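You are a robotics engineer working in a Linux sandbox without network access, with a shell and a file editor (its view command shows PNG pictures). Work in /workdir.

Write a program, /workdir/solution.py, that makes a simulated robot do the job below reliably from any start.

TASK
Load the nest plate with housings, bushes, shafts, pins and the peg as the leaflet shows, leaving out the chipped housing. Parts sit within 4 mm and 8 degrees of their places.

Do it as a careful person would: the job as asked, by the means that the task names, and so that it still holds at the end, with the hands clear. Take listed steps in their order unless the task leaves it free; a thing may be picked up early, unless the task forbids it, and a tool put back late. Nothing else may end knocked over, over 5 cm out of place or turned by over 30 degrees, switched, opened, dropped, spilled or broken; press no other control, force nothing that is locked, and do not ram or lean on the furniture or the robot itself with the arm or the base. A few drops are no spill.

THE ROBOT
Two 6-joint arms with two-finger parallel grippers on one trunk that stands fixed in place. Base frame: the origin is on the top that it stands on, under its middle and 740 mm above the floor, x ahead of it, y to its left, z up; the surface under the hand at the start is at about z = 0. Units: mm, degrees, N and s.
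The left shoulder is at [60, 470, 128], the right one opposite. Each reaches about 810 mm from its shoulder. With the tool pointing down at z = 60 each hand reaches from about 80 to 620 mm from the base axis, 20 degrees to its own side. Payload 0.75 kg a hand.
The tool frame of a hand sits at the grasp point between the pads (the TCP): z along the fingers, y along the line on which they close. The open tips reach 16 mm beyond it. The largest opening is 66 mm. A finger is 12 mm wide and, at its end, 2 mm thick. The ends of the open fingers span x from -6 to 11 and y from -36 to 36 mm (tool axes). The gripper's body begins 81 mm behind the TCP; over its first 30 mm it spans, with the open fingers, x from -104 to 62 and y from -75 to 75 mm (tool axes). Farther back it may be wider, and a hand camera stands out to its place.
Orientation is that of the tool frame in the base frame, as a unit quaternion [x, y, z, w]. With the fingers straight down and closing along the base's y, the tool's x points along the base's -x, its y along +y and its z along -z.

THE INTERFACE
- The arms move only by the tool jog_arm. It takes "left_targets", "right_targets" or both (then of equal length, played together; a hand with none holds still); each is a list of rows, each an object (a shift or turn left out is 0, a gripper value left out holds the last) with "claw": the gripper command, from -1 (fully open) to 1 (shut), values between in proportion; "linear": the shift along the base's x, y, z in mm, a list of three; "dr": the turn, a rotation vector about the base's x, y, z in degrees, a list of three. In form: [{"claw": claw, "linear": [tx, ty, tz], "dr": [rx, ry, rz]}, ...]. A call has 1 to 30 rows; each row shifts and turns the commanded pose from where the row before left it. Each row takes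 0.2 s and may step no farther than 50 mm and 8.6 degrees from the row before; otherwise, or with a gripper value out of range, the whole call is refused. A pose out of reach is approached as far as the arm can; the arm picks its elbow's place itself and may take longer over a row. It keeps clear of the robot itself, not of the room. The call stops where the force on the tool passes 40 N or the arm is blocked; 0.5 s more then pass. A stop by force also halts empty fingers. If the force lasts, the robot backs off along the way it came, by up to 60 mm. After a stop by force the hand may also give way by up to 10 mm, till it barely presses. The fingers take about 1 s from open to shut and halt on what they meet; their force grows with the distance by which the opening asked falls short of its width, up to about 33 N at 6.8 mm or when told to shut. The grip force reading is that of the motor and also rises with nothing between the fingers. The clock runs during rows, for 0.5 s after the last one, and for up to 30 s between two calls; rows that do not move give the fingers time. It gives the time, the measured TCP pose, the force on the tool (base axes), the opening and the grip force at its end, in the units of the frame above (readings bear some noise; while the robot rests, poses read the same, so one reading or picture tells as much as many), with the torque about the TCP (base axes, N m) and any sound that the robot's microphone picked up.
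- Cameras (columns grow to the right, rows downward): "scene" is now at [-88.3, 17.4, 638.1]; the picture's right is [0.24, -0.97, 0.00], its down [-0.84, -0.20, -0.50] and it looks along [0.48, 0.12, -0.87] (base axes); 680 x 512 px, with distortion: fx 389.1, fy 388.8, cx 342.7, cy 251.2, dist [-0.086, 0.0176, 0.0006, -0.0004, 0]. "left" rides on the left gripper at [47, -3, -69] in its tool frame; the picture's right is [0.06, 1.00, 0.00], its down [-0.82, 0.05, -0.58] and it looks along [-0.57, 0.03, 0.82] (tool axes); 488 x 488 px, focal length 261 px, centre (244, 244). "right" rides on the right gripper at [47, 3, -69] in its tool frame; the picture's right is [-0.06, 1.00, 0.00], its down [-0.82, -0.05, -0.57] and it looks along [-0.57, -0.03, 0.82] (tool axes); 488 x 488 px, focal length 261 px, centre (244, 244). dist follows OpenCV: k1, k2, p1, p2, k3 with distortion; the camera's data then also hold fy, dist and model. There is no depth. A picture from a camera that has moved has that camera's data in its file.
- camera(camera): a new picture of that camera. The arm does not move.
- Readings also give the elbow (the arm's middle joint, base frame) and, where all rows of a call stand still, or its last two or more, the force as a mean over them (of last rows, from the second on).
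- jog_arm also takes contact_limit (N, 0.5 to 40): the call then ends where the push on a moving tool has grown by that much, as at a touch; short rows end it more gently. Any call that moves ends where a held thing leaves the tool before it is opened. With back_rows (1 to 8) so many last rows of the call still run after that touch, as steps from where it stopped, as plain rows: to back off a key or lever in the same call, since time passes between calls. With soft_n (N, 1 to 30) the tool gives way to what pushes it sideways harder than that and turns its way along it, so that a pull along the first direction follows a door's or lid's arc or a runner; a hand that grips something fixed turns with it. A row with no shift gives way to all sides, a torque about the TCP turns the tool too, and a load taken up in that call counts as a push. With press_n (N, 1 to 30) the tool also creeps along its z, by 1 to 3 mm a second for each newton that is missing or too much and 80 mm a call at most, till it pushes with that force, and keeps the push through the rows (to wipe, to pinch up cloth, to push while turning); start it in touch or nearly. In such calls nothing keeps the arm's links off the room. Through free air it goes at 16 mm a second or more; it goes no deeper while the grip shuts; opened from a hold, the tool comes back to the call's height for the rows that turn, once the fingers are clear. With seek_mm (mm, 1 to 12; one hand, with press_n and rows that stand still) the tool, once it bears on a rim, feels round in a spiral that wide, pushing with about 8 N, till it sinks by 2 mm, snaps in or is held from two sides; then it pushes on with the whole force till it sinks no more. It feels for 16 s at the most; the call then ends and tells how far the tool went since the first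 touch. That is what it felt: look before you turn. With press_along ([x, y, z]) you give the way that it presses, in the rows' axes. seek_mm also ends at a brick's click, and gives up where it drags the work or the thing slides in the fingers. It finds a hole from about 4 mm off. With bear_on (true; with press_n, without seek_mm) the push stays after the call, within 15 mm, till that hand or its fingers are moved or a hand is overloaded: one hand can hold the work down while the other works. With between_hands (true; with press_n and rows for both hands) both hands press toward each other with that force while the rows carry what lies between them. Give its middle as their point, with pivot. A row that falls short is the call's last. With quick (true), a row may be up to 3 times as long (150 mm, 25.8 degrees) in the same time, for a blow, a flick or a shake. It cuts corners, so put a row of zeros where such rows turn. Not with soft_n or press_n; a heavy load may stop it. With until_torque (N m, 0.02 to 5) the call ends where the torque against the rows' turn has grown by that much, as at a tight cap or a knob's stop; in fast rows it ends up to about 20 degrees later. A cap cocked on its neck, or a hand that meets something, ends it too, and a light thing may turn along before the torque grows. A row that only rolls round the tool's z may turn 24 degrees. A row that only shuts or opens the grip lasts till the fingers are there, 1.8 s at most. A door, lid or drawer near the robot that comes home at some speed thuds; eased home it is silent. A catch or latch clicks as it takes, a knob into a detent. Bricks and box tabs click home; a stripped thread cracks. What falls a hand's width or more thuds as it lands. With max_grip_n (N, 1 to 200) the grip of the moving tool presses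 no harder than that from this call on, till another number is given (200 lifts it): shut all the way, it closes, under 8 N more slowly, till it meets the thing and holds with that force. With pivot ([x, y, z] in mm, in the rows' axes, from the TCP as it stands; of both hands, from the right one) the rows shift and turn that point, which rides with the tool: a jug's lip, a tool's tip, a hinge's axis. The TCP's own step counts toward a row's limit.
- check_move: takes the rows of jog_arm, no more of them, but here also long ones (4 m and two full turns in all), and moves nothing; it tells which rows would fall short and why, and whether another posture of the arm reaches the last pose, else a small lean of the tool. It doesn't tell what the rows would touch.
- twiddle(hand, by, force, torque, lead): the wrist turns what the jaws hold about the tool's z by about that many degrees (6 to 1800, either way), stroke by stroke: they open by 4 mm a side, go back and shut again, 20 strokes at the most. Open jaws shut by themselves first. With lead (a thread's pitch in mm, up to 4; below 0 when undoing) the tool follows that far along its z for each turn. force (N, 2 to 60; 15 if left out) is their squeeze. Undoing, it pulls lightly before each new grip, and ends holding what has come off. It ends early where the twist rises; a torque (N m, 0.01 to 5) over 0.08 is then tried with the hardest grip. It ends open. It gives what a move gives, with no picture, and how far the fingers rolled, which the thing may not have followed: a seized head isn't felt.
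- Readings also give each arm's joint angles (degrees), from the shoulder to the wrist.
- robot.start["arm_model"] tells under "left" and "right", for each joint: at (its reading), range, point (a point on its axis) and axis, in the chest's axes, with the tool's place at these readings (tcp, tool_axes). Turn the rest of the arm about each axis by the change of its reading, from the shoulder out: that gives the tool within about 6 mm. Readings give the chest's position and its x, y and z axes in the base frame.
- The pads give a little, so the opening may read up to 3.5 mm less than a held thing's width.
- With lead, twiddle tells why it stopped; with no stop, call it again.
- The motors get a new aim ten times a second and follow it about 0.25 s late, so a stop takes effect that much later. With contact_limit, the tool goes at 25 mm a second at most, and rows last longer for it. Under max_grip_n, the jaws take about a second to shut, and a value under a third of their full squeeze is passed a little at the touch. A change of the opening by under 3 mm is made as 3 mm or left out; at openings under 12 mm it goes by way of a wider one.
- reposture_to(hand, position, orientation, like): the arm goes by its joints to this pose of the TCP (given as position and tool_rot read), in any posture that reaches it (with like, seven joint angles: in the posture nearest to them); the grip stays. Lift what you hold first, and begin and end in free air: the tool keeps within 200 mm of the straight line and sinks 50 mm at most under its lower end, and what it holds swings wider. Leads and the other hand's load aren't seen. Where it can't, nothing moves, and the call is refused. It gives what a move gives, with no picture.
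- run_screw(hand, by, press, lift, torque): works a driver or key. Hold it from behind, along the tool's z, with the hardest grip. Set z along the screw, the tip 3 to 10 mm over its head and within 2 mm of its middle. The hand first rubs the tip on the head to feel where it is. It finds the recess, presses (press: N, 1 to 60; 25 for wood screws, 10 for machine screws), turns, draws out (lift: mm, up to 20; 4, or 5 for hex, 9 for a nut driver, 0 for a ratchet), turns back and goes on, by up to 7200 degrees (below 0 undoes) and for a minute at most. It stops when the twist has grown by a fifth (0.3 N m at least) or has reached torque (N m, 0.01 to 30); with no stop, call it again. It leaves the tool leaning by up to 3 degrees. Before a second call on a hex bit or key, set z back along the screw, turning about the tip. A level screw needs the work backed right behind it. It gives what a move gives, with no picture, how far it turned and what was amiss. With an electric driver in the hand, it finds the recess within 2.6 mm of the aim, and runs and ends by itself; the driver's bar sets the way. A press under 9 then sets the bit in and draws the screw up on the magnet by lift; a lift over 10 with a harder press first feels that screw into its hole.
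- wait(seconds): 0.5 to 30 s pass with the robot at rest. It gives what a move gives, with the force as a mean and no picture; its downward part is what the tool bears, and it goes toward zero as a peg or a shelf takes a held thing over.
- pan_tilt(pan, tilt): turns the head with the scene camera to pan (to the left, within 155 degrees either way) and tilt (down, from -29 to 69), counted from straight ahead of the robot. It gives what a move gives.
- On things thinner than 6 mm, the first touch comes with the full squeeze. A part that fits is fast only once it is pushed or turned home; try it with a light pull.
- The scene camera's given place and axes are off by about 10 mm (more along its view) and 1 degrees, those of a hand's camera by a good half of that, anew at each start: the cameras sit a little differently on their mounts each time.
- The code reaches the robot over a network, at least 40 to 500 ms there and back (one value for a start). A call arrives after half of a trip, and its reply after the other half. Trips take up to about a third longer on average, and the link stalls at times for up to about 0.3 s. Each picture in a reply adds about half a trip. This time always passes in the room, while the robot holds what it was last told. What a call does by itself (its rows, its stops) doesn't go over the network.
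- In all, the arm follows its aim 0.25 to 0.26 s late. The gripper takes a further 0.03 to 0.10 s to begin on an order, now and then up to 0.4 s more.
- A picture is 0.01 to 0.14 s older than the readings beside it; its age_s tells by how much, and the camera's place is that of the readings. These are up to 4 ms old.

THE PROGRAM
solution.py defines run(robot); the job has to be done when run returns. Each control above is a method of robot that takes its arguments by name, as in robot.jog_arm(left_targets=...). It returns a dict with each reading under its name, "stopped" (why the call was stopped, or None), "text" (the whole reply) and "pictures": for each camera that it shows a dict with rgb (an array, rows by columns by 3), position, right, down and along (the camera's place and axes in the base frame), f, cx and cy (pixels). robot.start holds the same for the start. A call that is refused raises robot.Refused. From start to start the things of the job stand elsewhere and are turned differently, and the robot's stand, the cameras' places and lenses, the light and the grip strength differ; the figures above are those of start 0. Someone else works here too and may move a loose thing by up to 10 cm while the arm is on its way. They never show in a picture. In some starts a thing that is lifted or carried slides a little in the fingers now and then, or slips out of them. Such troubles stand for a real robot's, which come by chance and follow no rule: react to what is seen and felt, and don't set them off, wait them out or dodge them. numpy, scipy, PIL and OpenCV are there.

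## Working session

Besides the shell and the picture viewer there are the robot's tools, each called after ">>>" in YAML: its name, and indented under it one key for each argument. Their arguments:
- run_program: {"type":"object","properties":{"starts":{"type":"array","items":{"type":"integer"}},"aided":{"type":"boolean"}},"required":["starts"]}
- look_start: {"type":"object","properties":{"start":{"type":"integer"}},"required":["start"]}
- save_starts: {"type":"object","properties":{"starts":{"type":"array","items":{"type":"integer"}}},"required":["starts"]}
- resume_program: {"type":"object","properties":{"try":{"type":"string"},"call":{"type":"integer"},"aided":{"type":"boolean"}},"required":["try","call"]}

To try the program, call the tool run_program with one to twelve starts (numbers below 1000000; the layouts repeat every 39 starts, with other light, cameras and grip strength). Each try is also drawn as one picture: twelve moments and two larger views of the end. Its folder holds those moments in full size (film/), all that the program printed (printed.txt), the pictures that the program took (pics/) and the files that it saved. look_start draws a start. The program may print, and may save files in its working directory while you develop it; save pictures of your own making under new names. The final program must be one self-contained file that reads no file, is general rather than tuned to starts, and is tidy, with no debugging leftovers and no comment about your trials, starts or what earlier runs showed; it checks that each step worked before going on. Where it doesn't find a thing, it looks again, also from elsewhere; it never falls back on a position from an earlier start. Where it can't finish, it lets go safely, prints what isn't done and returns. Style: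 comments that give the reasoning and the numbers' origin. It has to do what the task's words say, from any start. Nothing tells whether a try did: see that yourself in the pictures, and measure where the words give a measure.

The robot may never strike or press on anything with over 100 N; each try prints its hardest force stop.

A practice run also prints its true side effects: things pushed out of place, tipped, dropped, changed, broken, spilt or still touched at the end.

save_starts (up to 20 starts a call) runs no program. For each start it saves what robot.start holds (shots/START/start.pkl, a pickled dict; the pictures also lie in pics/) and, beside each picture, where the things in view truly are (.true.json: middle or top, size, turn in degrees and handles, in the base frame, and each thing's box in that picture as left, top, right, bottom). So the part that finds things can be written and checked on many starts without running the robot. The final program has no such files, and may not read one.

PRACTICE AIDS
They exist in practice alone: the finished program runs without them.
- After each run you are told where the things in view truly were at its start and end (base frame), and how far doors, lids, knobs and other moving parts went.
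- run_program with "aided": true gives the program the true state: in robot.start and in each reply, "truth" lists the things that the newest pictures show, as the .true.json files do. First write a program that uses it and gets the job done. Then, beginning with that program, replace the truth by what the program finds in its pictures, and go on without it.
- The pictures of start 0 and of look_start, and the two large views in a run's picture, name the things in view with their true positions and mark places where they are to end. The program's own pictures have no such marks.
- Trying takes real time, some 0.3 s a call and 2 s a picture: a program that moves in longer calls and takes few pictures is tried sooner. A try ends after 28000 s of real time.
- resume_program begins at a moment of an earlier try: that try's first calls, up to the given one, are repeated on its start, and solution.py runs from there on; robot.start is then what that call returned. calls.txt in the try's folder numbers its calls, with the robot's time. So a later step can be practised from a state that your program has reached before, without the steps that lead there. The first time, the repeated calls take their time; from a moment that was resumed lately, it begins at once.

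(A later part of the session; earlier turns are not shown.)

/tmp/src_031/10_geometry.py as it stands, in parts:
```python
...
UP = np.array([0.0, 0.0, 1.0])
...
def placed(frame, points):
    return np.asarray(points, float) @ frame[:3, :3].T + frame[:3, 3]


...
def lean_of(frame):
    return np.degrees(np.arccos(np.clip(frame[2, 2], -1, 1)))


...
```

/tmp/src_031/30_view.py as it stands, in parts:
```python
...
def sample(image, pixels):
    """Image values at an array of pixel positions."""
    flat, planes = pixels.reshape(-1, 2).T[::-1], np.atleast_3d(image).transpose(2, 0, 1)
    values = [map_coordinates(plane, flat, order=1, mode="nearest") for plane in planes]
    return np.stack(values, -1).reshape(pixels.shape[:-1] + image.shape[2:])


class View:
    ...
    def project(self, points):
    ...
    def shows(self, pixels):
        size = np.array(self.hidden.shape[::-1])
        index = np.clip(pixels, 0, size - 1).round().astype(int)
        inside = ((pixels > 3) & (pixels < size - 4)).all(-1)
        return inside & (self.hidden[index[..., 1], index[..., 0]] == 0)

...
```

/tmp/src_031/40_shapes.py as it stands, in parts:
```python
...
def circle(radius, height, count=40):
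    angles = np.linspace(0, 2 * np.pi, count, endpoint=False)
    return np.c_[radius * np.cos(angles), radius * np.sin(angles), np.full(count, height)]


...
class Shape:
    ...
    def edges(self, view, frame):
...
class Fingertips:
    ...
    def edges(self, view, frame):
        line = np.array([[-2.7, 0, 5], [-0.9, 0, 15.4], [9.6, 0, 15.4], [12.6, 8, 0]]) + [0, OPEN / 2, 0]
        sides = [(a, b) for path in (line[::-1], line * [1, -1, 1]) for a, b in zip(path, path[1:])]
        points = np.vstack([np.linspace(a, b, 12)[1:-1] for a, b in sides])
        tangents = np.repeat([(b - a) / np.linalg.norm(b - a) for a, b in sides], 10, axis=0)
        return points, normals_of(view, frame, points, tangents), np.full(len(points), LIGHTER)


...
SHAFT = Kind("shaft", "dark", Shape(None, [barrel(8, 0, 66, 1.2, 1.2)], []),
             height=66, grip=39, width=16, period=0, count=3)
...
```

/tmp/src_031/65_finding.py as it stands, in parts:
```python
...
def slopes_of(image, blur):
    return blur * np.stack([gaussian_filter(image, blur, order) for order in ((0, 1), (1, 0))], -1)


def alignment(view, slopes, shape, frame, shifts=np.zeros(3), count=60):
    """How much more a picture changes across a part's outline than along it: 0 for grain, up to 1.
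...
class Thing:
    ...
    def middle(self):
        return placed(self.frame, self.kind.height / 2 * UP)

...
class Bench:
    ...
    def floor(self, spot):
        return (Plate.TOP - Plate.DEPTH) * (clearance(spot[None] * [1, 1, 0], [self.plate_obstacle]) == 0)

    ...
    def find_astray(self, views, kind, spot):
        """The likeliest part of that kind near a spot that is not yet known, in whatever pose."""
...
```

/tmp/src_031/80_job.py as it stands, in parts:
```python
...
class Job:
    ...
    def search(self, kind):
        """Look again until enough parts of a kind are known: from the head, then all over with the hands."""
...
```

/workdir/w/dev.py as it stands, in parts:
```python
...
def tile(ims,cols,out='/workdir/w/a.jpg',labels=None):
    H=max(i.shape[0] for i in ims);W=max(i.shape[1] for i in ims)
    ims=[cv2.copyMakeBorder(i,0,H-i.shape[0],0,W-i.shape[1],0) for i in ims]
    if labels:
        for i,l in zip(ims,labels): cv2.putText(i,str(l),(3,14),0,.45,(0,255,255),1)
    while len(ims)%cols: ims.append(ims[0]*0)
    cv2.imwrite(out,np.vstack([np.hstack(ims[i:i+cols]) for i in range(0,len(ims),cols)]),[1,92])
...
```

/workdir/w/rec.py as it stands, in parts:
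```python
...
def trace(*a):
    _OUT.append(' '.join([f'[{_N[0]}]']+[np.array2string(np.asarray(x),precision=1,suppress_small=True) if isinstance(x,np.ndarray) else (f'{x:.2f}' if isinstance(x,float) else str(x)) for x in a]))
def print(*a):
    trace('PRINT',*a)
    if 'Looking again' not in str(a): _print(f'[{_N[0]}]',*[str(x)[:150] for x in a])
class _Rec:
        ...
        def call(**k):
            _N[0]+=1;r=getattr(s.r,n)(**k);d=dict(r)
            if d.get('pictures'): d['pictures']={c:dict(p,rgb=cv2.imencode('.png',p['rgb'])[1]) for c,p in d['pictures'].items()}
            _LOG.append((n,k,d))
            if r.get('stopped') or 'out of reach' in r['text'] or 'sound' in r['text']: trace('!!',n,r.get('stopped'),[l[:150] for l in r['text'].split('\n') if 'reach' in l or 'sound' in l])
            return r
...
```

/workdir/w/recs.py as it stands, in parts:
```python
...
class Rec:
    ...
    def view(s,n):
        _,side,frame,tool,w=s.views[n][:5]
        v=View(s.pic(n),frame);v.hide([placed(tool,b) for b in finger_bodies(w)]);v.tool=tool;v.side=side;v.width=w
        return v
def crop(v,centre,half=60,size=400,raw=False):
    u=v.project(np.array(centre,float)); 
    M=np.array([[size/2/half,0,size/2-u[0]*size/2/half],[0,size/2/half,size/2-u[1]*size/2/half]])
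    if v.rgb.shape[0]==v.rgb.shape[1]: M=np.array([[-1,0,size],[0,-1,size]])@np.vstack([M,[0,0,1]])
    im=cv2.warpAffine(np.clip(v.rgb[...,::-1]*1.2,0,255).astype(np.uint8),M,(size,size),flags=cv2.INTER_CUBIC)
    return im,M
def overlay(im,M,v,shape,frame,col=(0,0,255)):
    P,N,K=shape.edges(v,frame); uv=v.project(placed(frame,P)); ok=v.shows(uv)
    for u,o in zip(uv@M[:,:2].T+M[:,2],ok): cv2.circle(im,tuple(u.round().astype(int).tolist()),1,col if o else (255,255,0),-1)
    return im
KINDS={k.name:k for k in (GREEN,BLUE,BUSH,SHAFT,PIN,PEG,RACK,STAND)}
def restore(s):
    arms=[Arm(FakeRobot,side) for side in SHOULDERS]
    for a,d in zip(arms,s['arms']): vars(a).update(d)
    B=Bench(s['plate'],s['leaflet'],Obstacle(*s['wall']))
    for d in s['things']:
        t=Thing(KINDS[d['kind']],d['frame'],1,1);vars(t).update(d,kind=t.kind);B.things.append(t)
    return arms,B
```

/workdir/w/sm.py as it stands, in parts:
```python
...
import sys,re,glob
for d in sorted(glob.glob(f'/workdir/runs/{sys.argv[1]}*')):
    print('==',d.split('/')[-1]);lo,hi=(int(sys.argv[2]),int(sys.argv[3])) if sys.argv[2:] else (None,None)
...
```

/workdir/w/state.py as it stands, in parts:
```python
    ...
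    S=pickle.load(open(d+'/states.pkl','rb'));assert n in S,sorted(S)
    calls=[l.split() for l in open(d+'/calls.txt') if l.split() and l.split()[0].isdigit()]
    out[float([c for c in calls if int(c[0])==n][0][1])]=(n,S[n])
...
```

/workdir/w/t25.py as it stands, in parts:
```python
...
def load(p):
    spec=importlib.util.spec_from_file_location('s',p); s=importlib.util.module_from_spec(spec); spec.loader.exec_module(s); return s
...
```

View /workdir/w/a.jpg

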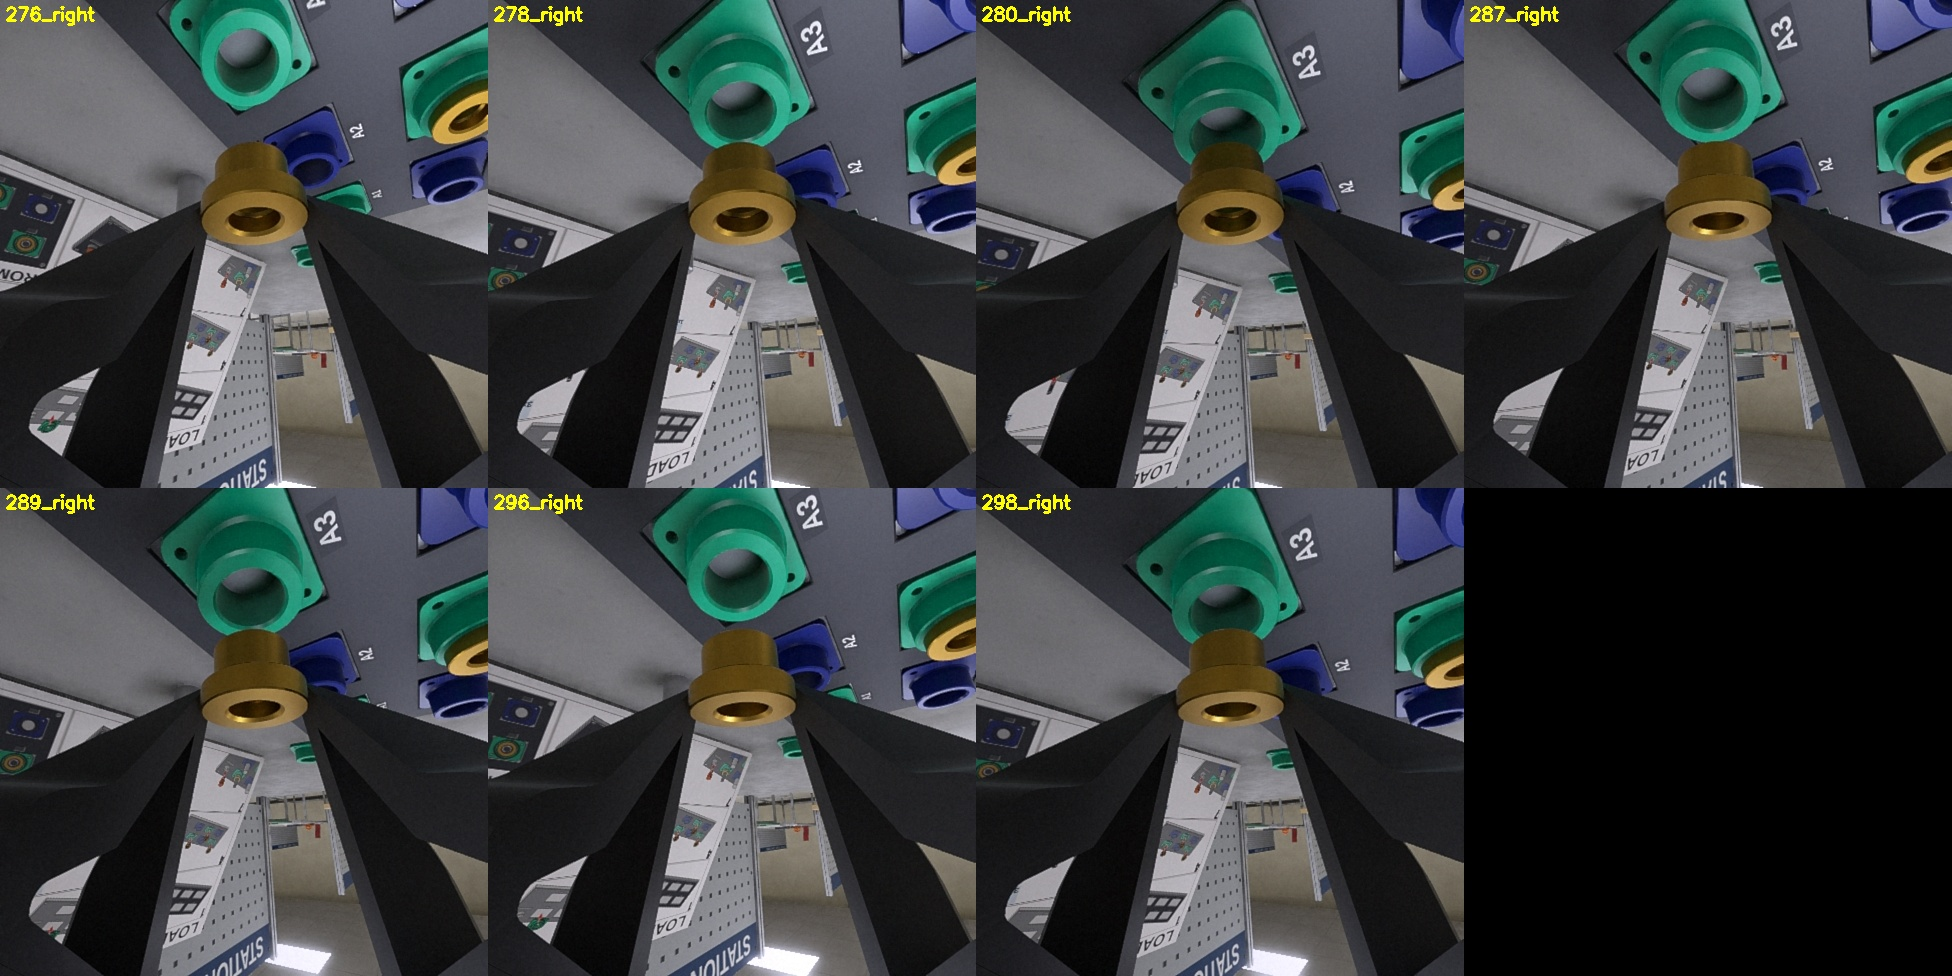

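```bash
cd /workdir && cat > w/pm.py <<'E'
# python3 w/pm.py RUN call... : montage of the pictures taken by those camera calls (or the next ones)
import sys,glob,os,cv2,numpy as np,json
d=glob.glob(f'/workdir/runs/{sys.argv[1]}*')[0]
cams=[(int(l.split()[0]),l.split()[1]) for l in open(d+'/calls.txt') if 'camera' in l]
pics=sorted((p for p in glob.glob(d+'/pics/*.png') if not os.path.basename(p).startswith('000')),key=lambda p:int(os.path.basename(p).split('_')[0]))
print(len(cams),len(pics))
ims=[];S=int(os.environ.get('S',400))
for a in sys.argv[2:]:
    i=next(i for i,c in enumerate(cams) if c[0]>=int(a));im=cv2.imread(pics[i]);j=json.load(open(pics[i][:-3]+'json'))
    if im.shape[0]==im.shape[1]: im=im[::-1,::-1]
    im=cv2.resize(im,(S,S));cv2.putText(im,f'{cams[i][0]} {cams[i][1]}s {np.round(j["position"]).astype(int)}',(5,18),0,.5,(0,255,255),1);ims.append(im)
while len(ims)%4: ims.append(ims[0]*0)
cv2.imwrite('/workdir/w/a.jpg',np.vstack([np.hstack(ims[i:i+4]) for i in range(0,len(ims),4)]))
E
python3 w/pm.py 033_start423 262 271 274 276 286 288 290 292 306 355 362 407
```

```text
645 645
```

View /workdir/w/a.jpg

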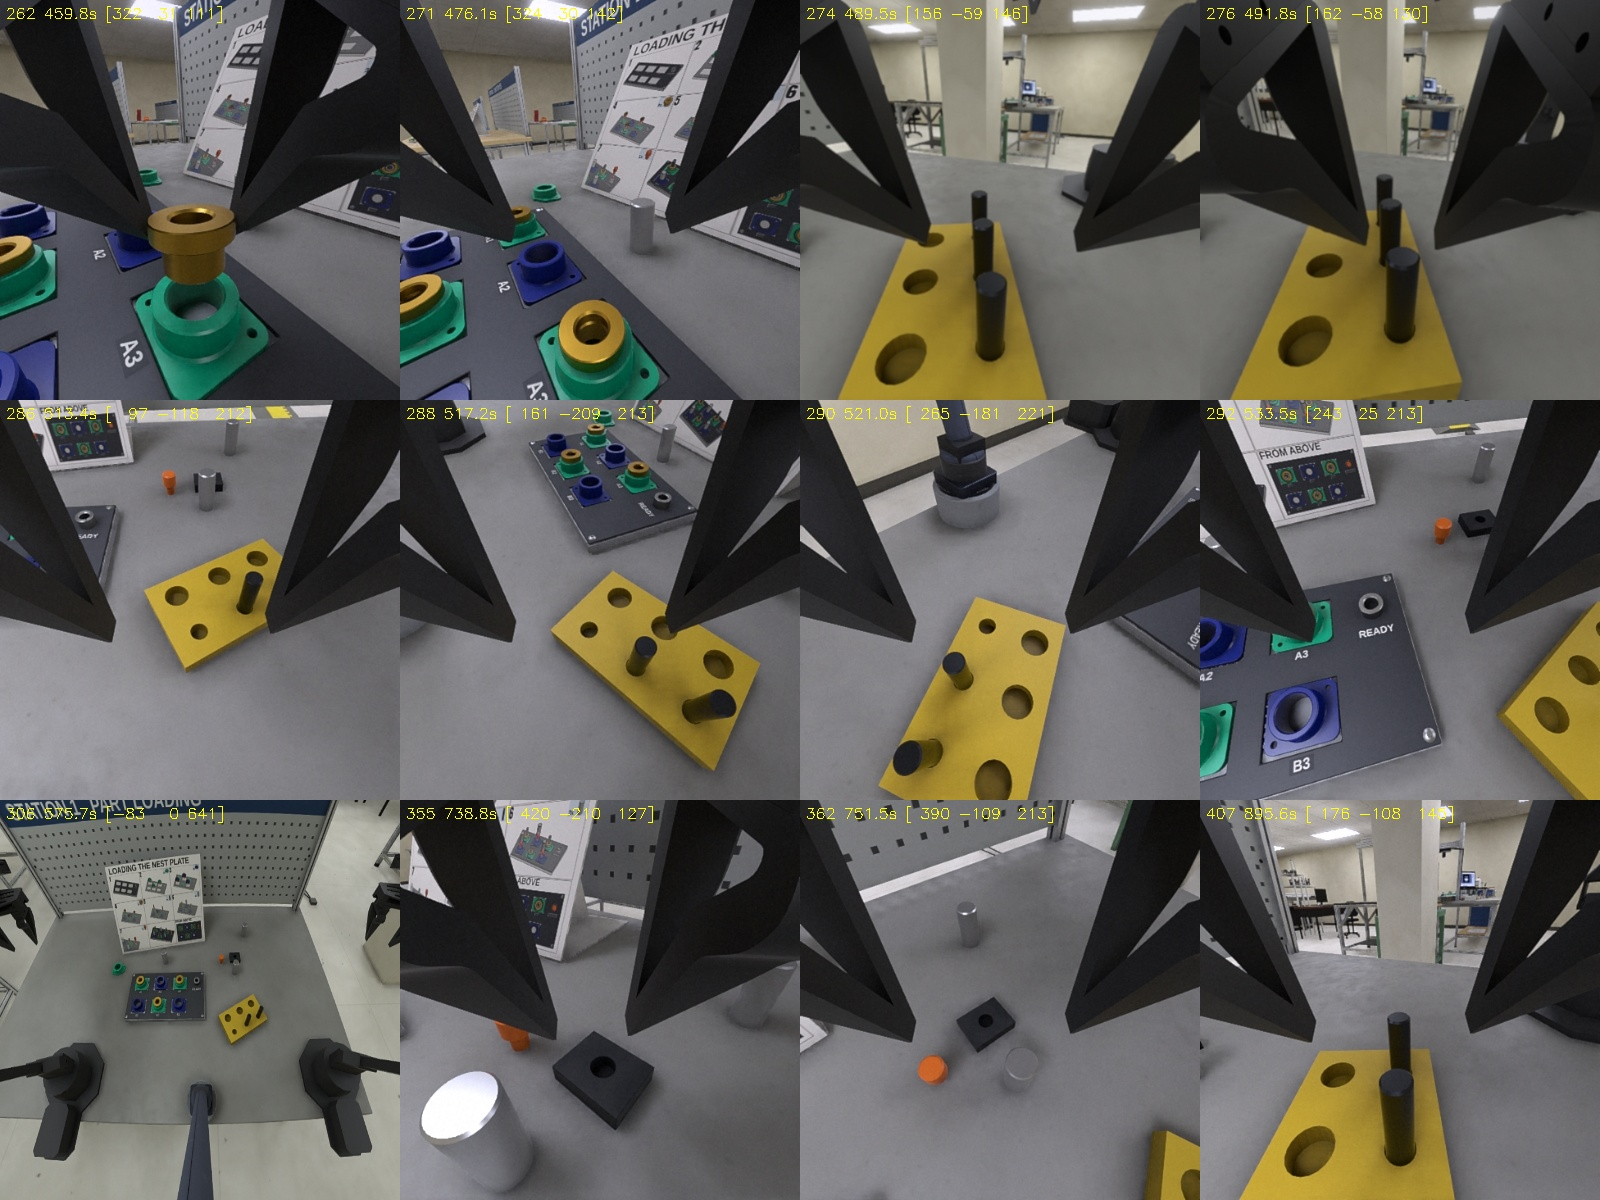

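```bash
cd /workdir && python3 - <<'E'
L=[l.split() for l in open('runs/033_start423/calls.txt') if l[0].isdigit()]
out=[]
for i,l in enumerate(L):
    if i>286 and l[3]=='camera' and all(x[3]=='jog_arm' for x in L[i+1:i+4]) : out.append(l[0])
print(' '.join(out))
import os
os.system('python3 w/pm.py 033_start423 '+' '.join(out[:20]))
E
```

```text
645 645
355 409 422 610 618 629 640 980 985 1022 1132 1541
```

View /workdir/w/a.jpg

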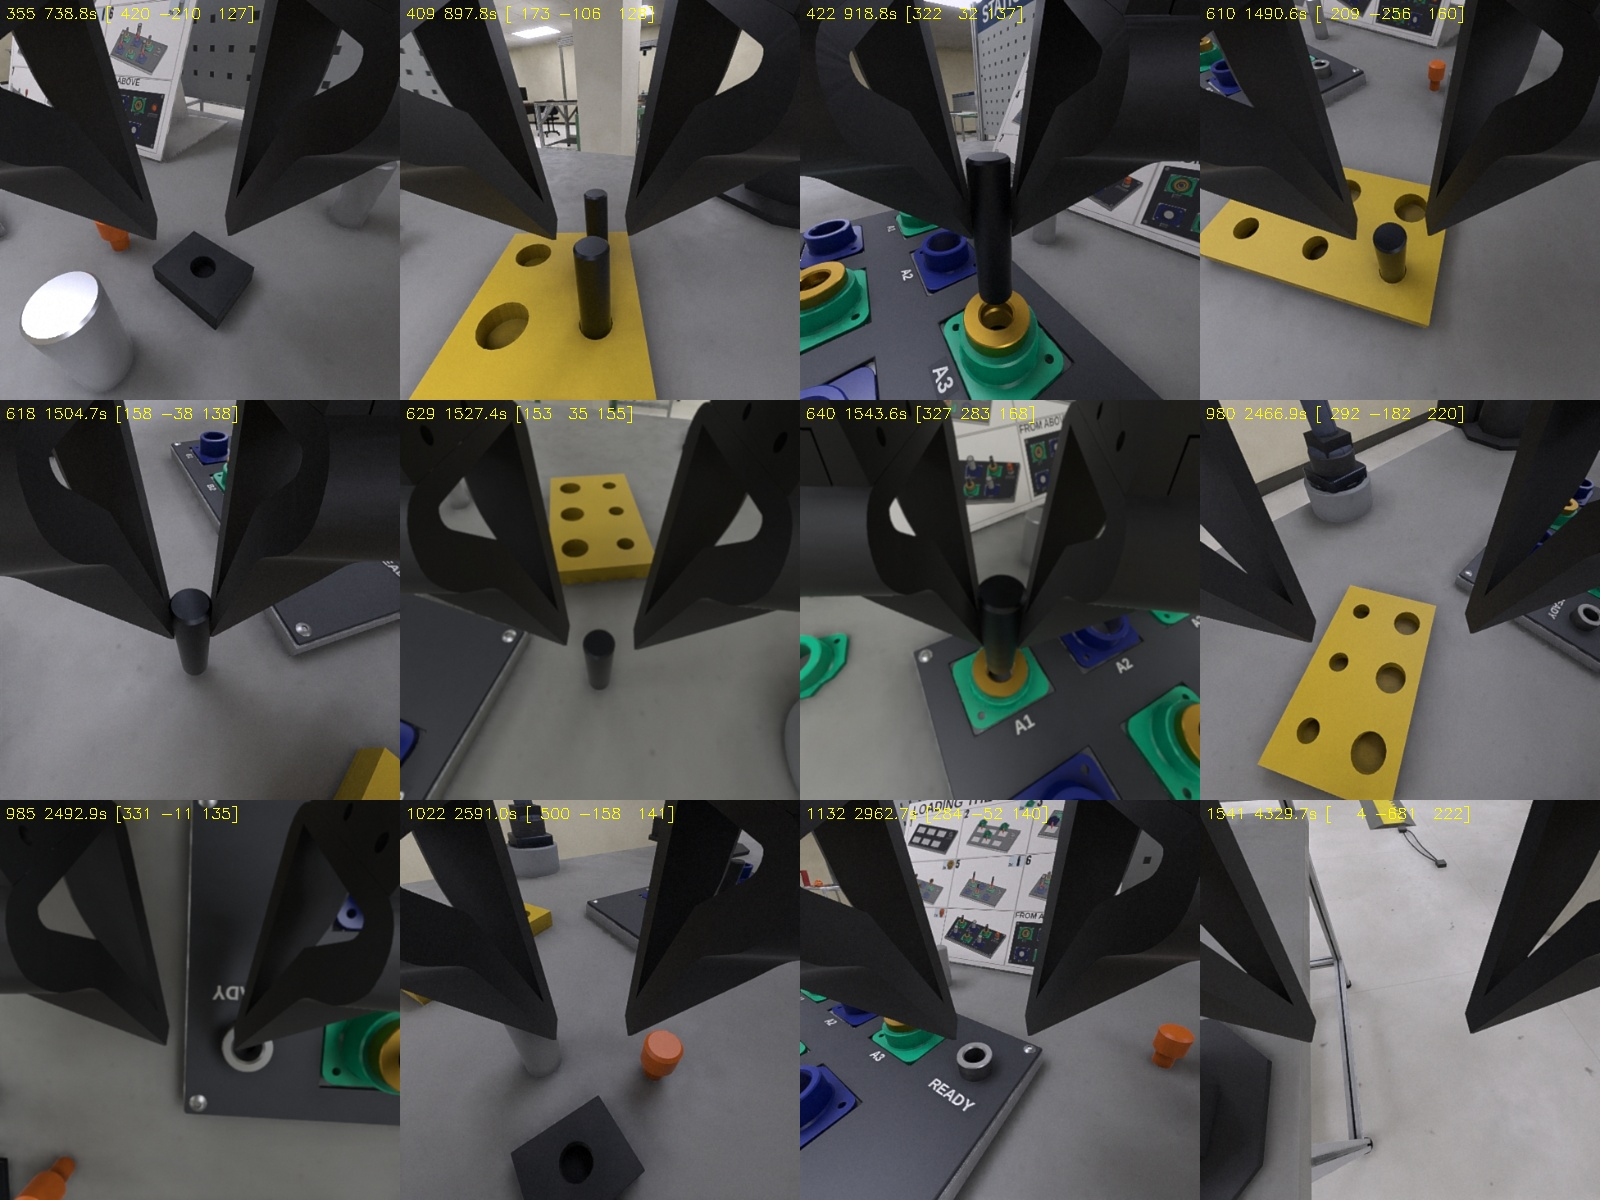

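```bash
cd /workdir && python3 - <<'E'
import re,glob,collections
rows=collections.defaultdict(list)
for d in sorted(glob.glob('runs/02[05678]_start*')+glob.glob('runs/03[012]_start*')):
    try: T=open(d+'/trace.txt').read().split('\n')
    except: continue
    kind=None;last={}
    for i,l in enumerate(T):
        m=re.match(r'\[(\d+)\] hunt (.*?) \[',l)
        if m: kind=m[2]
        m=re.match(r'\[(\d+)\]   found \[(.*?)\] lean (\S+) (\S+)',l)
        if m: last.setdefault(kind,[]).append((float(m[4]),float(m[3])))
        m=re.match(r'\[(\d+)\] righting (shaft|pin|bush|peg|green housing|blue housing)',l)
        if m and last.get(m[2]):
            nxt=' '.join(T[i+1:i+8]);c=re.search(r'close look \[.*?\] (\S+)',nxt);w=re.search(r'width (\S+)',nxt)
            ok='PRINT Looking again: the' not in nxt
            rows[m[2]].append((last[m[2]][-1][0],float(c[1]) if c else None,ok,d[5:],m[1]))
            last[m[2]]=[]
for k,v in rows.items():
    print(k,len(v))
    print('  lowest hunt:',sorted(v,key=lambda x:x[0])[:7])
    print('  lowest close:',sorted((x for x in v if x[1] is not None),key=lambda x:x[1])[:8])
    print('  bad:',[x for x in v if not x[2]])
E
cat > w/t29.py <<'E'
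# phantom ratings: look for shafts and pins where none is loose
exec(open('/workdir/w/recs.py').read())
from multiprocessing import Pool
def one(a):
    name,i,kind=a;R=Rec(name);h=pickle.load(open(R.dir+'/hunts.pkl','rb'))[i]
    arms,B=restore(h['state']);views=[R.view(n) for n in h['views']]
    t=B.find_astray(views,KINDS[kind],h['spot'])
    return name,i,kind,h['spot'][:2].round(),t.middle.round(),round(lean_of(t.frame)),round(t.rating,2)
if __name__=='__main__':
    name=sys.argv[1];H=pickle.load(open(Rec(name).dir+'/hunts.pkl','rb'))
    jobs=[(name,i,k) for i,h in enumerate(H) if h['kind']=='peg' for k in sys.argv[2:]]
    for r in Pool(2).imap(one,jobs):
        if r[-1]>0.15: print(r,flush=True)
E
OMP_NUM_THREADS=1 timeout 560 python3 w/t29.py 032_start322 shaft
```

```text
bush 40
  lowest hunt: [(0.56, 0.0, True, '026_start215', '268'), (0.6, 0.0, True, '030_start317', '349'), (0.66, 0.0, False, '030_start313', '231'), (0.68, 0.0, True, '020_start86', '290'), (0.68, 0.0, True, '030_start318', '264'), (0.72, 0.0, True, '030_start313', '404'), (0.73, 0.0, True, '028_start309', '275')]
  lowest close: [(0.97, 0.0, True, '020_start117', '224'), (0.68, 0.0, True, '020_start86', '290'), (0.56, 0.0, True, '026_start215', '268'), (0.78, 0.0, True, '028_start301', '283'), (0.73, 0.0, True, '028_start309', '275'), (0.83, 0.0, True, '028_start311', '236'), (0.75, 0.0, True, '030_start312', '266'), (0.66, 0.0, False, '030_start313', '231')]
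  bad: [(0.66, 0.0, False, '030_start313', '231')]
shaft 25
  lowest hunt: [(0.66, 0.0, True, '030_start318', '565'), (0.7, 0.11, True, '027_start243', '318'), (0.74, 0.0, True, '032_start331', '353'), (0.75, 0.94, True, '020_start81', '407'), (0.77, 0.63, True, '030_start313', '561'), (0.81, 0.81, True, '028_start303', '322'), (0.83, 0.95, True, '020_start118', '337')]
  lowest close: [(0.91, 0.0, True, '028_start311', '485'), (0.66, 0.0, True, '030_start318', '565'), (0.85, 0.0, True, '030_start403', '280'), (0.74, 0.0, True, '032_start331', '353'), (0.7, 0.11, True, '027_start243', '318'), (0.99, 0.33, True, '028_start307', '365'), (0.77, 0.63, True, '030_start313', '561'), (0.81, 0.81, True, '028_start303', '322')]
  bad: []
peg 48
  lowest hunt: [(0.9, 0.83, True, '025_start120', '752'), (0.92, 0.92, True, '020_start82', '648'), (0.92, 0.79, True, '028_start311', '769'), (0.94, 0.81, True, '020_start96', '677'), (0.94, 0.79, True, '025_start122', '792'), (0.95, 0.7, True, '028_start310', '885'), (0.96, 0.96, True, '025_start122', '838')]
  lowest close: [(0.96, 0.0, True, '030_start317', '698'), (1.0, 0.19, False, '030_start318', '667'), (0.96, 0.32, True, '030_start320', '717'), (0.95, 0.7, True, '028_start310', '885'), (0.99, 0.77, True, '020_start118', '634'), (0.94, 0.79, True, '025_start122', '792'), (0.92, 0.79, True, '028_start311', '769'), (0.94, 0.81, True, '020_start96', '677')]
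  bad: [(1.0, 0.19, False, '030_start318', '667')]
pin 37
  lowest hunt: [(0.39, 0.24, True, '028_start301', '777'), (0.4, 0.18, False, '028_start301', '739'), (0.46, 0.6, True, '020_start81', '618'), (0.49, 0.56, True, '031_start403', '422'), (0.53, 0.84, True, '032_start326', '483'), (0.56, 0.53, True, '025_start120', '622'), (0.57, 0.26, True, '032_start331', '524')]
  lowest close: [(0.88, 0.0, True, '032_start328', '445'), (0.4, 0.18, False, '028_start301', '739'), (0.71, 0.21, True, '028_start301', '816'), (0.39, 0.24, True, '028_start301', '777'), (0.57, 0.26, True, '032_start331', '524'), (0.68, 0.41, True, '032_start323', '530'), (0.77, 0.42, True, '032_start322', '466'), (0.77, 0.52, True, '028_start302', '496')]
  bad: [(0.4, 0.18, False, '028_start301', '739')]
green housing 4
  lowest hunt: [(0.85, 0.77, True, '030_start317', '90'), (0.87, 0.96, True, '025_start120', '61'), (0.9, 0.33, True, '025_start151', '165'), (0.99, 0.96, True, '025_start122', '62')]
  lowest close: [(0.9, 0.33, True, '025_start151', '165'), (0.85, 0.77, True, '030_start317', '90'), (0.87, 0.96, True, '025_start120', '61'), (0.99, 0.96, True, '025_start122', '62')]
  bad: []
blue housing 8
  lowest hunt: [(0.85, 0.94, True, '025_start122', '238'), (0.85, 0.63, True, '030_start314', '175'), (0.88, 0.99, True, '025_start120', '227'), (0.93, 0.94, True, '030_start321', '186'), (0.94, 0.98, True, '025_start156', '192'), (0.96, 0.73, True, '025_start120', '204'), (0.96, 1.0, True, '025_start156', '168')]
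  lowest close: [(0.98, 0.39, True, '025_start122', '213'), (0.85, 0.63, True, '030_start314', '175'), (0.96, 0.73, True, '025_start120', '204'), (0.85, 0.94, True, '025_start122', '238'), (0.93, 0.94, True, '030_start321', '186'), (0.94, 0.98, True, '025_start156', '192'), (0.88, 0.99, True, '025_start120', '227'), (0.96, 1.0, True, '025_start156', '168')]
  bad: []
('032_start322', 7, 'shaft', array([250, -60]), array([342.,   6.,  38.]), 57, np.float64(0.2))
('032_start322', 8, 'shaft', array([520, 130]), array([395., 172.,  24.]), 88, np.float64(0.26))
('032_start322', 10, 'shaft', array([330, 250]), array([238., 181.,  24.]), 86, np.float64(0.62))
('032_start322', 11, 'shaft', array([ 330, -250]), array([ 466., -188.,   14.]), 101, np.float64(0.2))
('032_start322', 14, 'shaft', array([130, 230]), array([239., 178.,  23.]), 91, np.float64(0.65))
('032_start322', 22, 'shaft', array([300, -10]), array([ 435., -133.,   45.]), 55, np.float64(0.29))
('032_start322', 24, 'shaft', array([ 380, -200]), array([ 475., -162.,   25.]), 54, np.float64(0.22))
('032_start322', 28, 'shaft', array([130, 160]), array([238.,  98.,  22.]), 90, np.float64(0.67))
('032_start322', 30, 'shaft', array([380, 300]), array([394., 267.,  23.]), 89, np.float64(0.63))
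('032_start322', 31, 'shaft', array([180, 280]), array([240., 268.,  22.]), 90, np.float64(0.6))
('032_start322', 41, 'shaft', array([ 200, -110]), array([354.,  -6.,  36.]), 62, np.float64(0.2))
('032_start322', 42, 'shaft', array([ 470, -180]), array([ 465., -164.,    8.]), 90, np.float64(0.16))
('032_start322', 43, 'shaft', array([ 80, 180]), array([237., 225.,  23.]), 91, np.float64(0.35))
('032_start322', 51, 'shaft', array([100, 590]), array([-78., 519.,   9.]), 89, np.float64(0.6))
```

```bash
cd /workdir && cat > w/t30.py <<'E'
# all shaft hunts (real) and shaft searches in other hunts' views (phantoms), with frames, for offline study
exec(open('/workdir/w/recs.py').read())
import os,re
from multiprocessing import Pool
def one(a):
    name,i,real=a;R=Rec(name);h=pickle.load(open(R.dir+'/hunts.pkl','rb'))[i]
    arms,B=restore(h['state']);views=[R.view(n) for n in h['views']]
    t=B.find_astray(views,SHAFT,h['spot'])
    return name,i,real,t.frame,t.rating
if __name__=='__main__':
    jobs=[('032_start322',i,False) for i in (7,8,10,11,14,22,24,28,30,31,41,42,43,51)]
    for d in sorted(sum([glob.glob(f'/workdir/runs/{r}_start*') for r in ('026','027','028','030','032')],[])):
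        H=pickle.load(open(d+'/hunts.pkl','rb'))
        jobs+=[(os.path.basename(d),i,True) for i,h in enumerate(H) if h['kind']=='shaft']
    print(len(jobs),flush=True)
    pickle.dump(Pool(2).map(one,jobs,1),open('/tmp/t30.pkl','wb'))
E
time OMP_NUM_THREADS=1 timeout 570 python3 w/t30.py
```

```text
82
real	6m2.399s
user	11m51.863s
sys	0m2.001s
```

```bash
cd /workdir && cat > w/t31.py <<'E'
exec(open('/workdir/w/recs.py').read())
D=pickle.load(open('/tmp/t30.pkl','rb'));ims=[];lab=[];R=None
for name,i,real,frame,r in D:
    if r<0.3: 
        if real: print('low',name,i,round(r,2))
        continue
    if R is None or name not in R.dir: R=Rec(name);H=pickle.load(open(R.dir+'/hunts.pkl','rb'))
    h=H[i];arms,B=restore(h['state']);views=[R.view(n) for n in h['views']]
    mid=placed(frame,33*UP);onplate=B.floor(mid)>0
    core=np.vstack([circle(16/5,z,6) for z in np.linspace(.15,.85,9)*66])
    vals=[];al=[]
    for v in views:
        px=v.project(placed(frame,core));s=v.shows(px)
        vals.append(np.median(sample(v.hsv,px[s])[:,2]) if s.mean()>.5 else np.nan)
        al.append(alignment(v,slopes_of(v.rgb.mean(2),1.0),SHAFT.shape,frame,count=500))
    if onplate or not real or r<0.75:
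        print(name,i,real,mid.round(),round(lean_of(frame)),round(r,2),np.round(vals,2),np.round(al,2))
        if len(ims)<48 and (not real or r<0.86 and lean_of(frame)>45):
            for v in views:
                im,M=crop(v,mid,50,180);ims.append(overlay(im,M,v,SHAFT.shape,frame) if False else im);lab.append(f'{name[9:]} {i} {"R" if real else "F"} {r:.2f}')
                P,N,K=SHAFT.shape.edges(v,frame)
                for u in (v.project(placed(frame,P))@M[:,:2].T+M[:,2])[::4]: cv2.circle(im,tuple(u.round().astype(int).tolist()),0,(0,0,255),-1)
tile(ims,9,labels=lab)
E
python3 w/t31.py
```

```text
032_start322 10 False [238. 181.  24.] 86 0.62 [0.23 0.24 0.21] [0.19 0.29 0.18]
032_start322 14 False [239. 178.  23.] 91 0.65 [0.21 0.21 0.22] [0.22 0.17 0.1 ]
032_start322 28 False [238.  98.  22.] 90 0.67 [0.22 0.24 0.22] [0.23 0.25 0.07]
032_start322 30 False [394. 267.  23.] 89 0.63 [0.17 0.18 0.23] [0.33 0.43 0.46]
032_start322 31 False [240. 268.  22.] 90 0.6 [0.21 0.2  0.29] [0.26 0.25 0.13]
032_start322 43 False [237. 225.  23.] 91 0.35 [ nan 0.24 0.28] [0.   0.54 0.28]
032_start322 51 False [-78. 519.   9.] 89 0.6 [0.18 0.21  nan] [0.19 0.2  0.  ]
026_start214 8 True [ 464. -188.   46.] 65 0.6 [ nan 0.18  nan] [0.   0.63 0.05]
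low 026_start214 9 0.1
low 026_start214 12 0.07
low 026_start214 13 0.0
low 026_start214 14 0.29
low 026_start214 15 0.29
low 026_start214 16 0.0
low 026_start214 17 0.0
026_start214 18 True [ 283. -466.   12.] 82 0.33 [0.23  nan  nan] [0.77 0.01 0.  ]
low 027_start243 1 0.17
027_start243 2 True [ 260. -139.   26.] 91 0.7 [0.16 0.25 0.27] [0.96 0.89 0.94]
028_start303 0 True [ 283. -295.   26.] 90 0.56 [ nan 0.13 0.14] [0.   0.7  0.71]
028_start304 3 True [ 305. -216.   10.] 87 0.69 [ nan  nan 0.18] [0.21 0.43 0.91]
028_start308 3 True [ 209. -263.   33.] 0 0.54 [0.2  0.18 0.16] [0.26 0.64 0.77]
028_start311 5 True [280.  90.  24.] 86 0.77 [0.17 0.17 0.15] [0.54 0.53 0.69]
028_start311 6 True [281.  91.  22.] 90 0.91 [0.16 0.18 0.14] [0.59 0.52 0.79]
030_start312 3 True [265. 147.  47.] 0 0.82 [0.09 0.1  0.09] [0.6  0.62 0.66]
030_start313 4 True [ 305. -228.   11.] 85 0.7 [ nan 0.11 0.15] [0.14 0.72 0.84]
030_start313 5 True [ 303. -221.    9.] 88 0.74 [0.15 0.17 0.24] [0.81 0.57 0.69]
030_start318 3 True [354.  33.  31.] 74 0.44 [0.21 0.18 0.2 ] [0.55 0.75 0.72]
030_start318 4 True [354.  34.  22.] 90 0.66 [0.22 0.21 0.23] [0.77 0.52 0.85]
030_start403 0 True [365.  41.  49.] 90 0.85 [0.25 0.21 0.17] [0.91 0.86 0.78]
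032_start324 0 True [ 422. -201.    9.] 91 0.61 [0.5  0.12  nan] [0.24 0.89 0.41]
low 032_start330 5 0.0
032_start330 6 True [ 241. -268.   45.] 2 0.66 [0.11  nan 0.2 ] [0.59 0.29 0.85]
032_start331 1 True [321. 153.  23.] 89 0.7 [0.13 0.13 0.18] [0.34 0.55 0.53]
032_start331 2 True [322. 152.  23.] 89 0.74 [0.15 0.15 0.27] [0.79 0.6  0.77]
```

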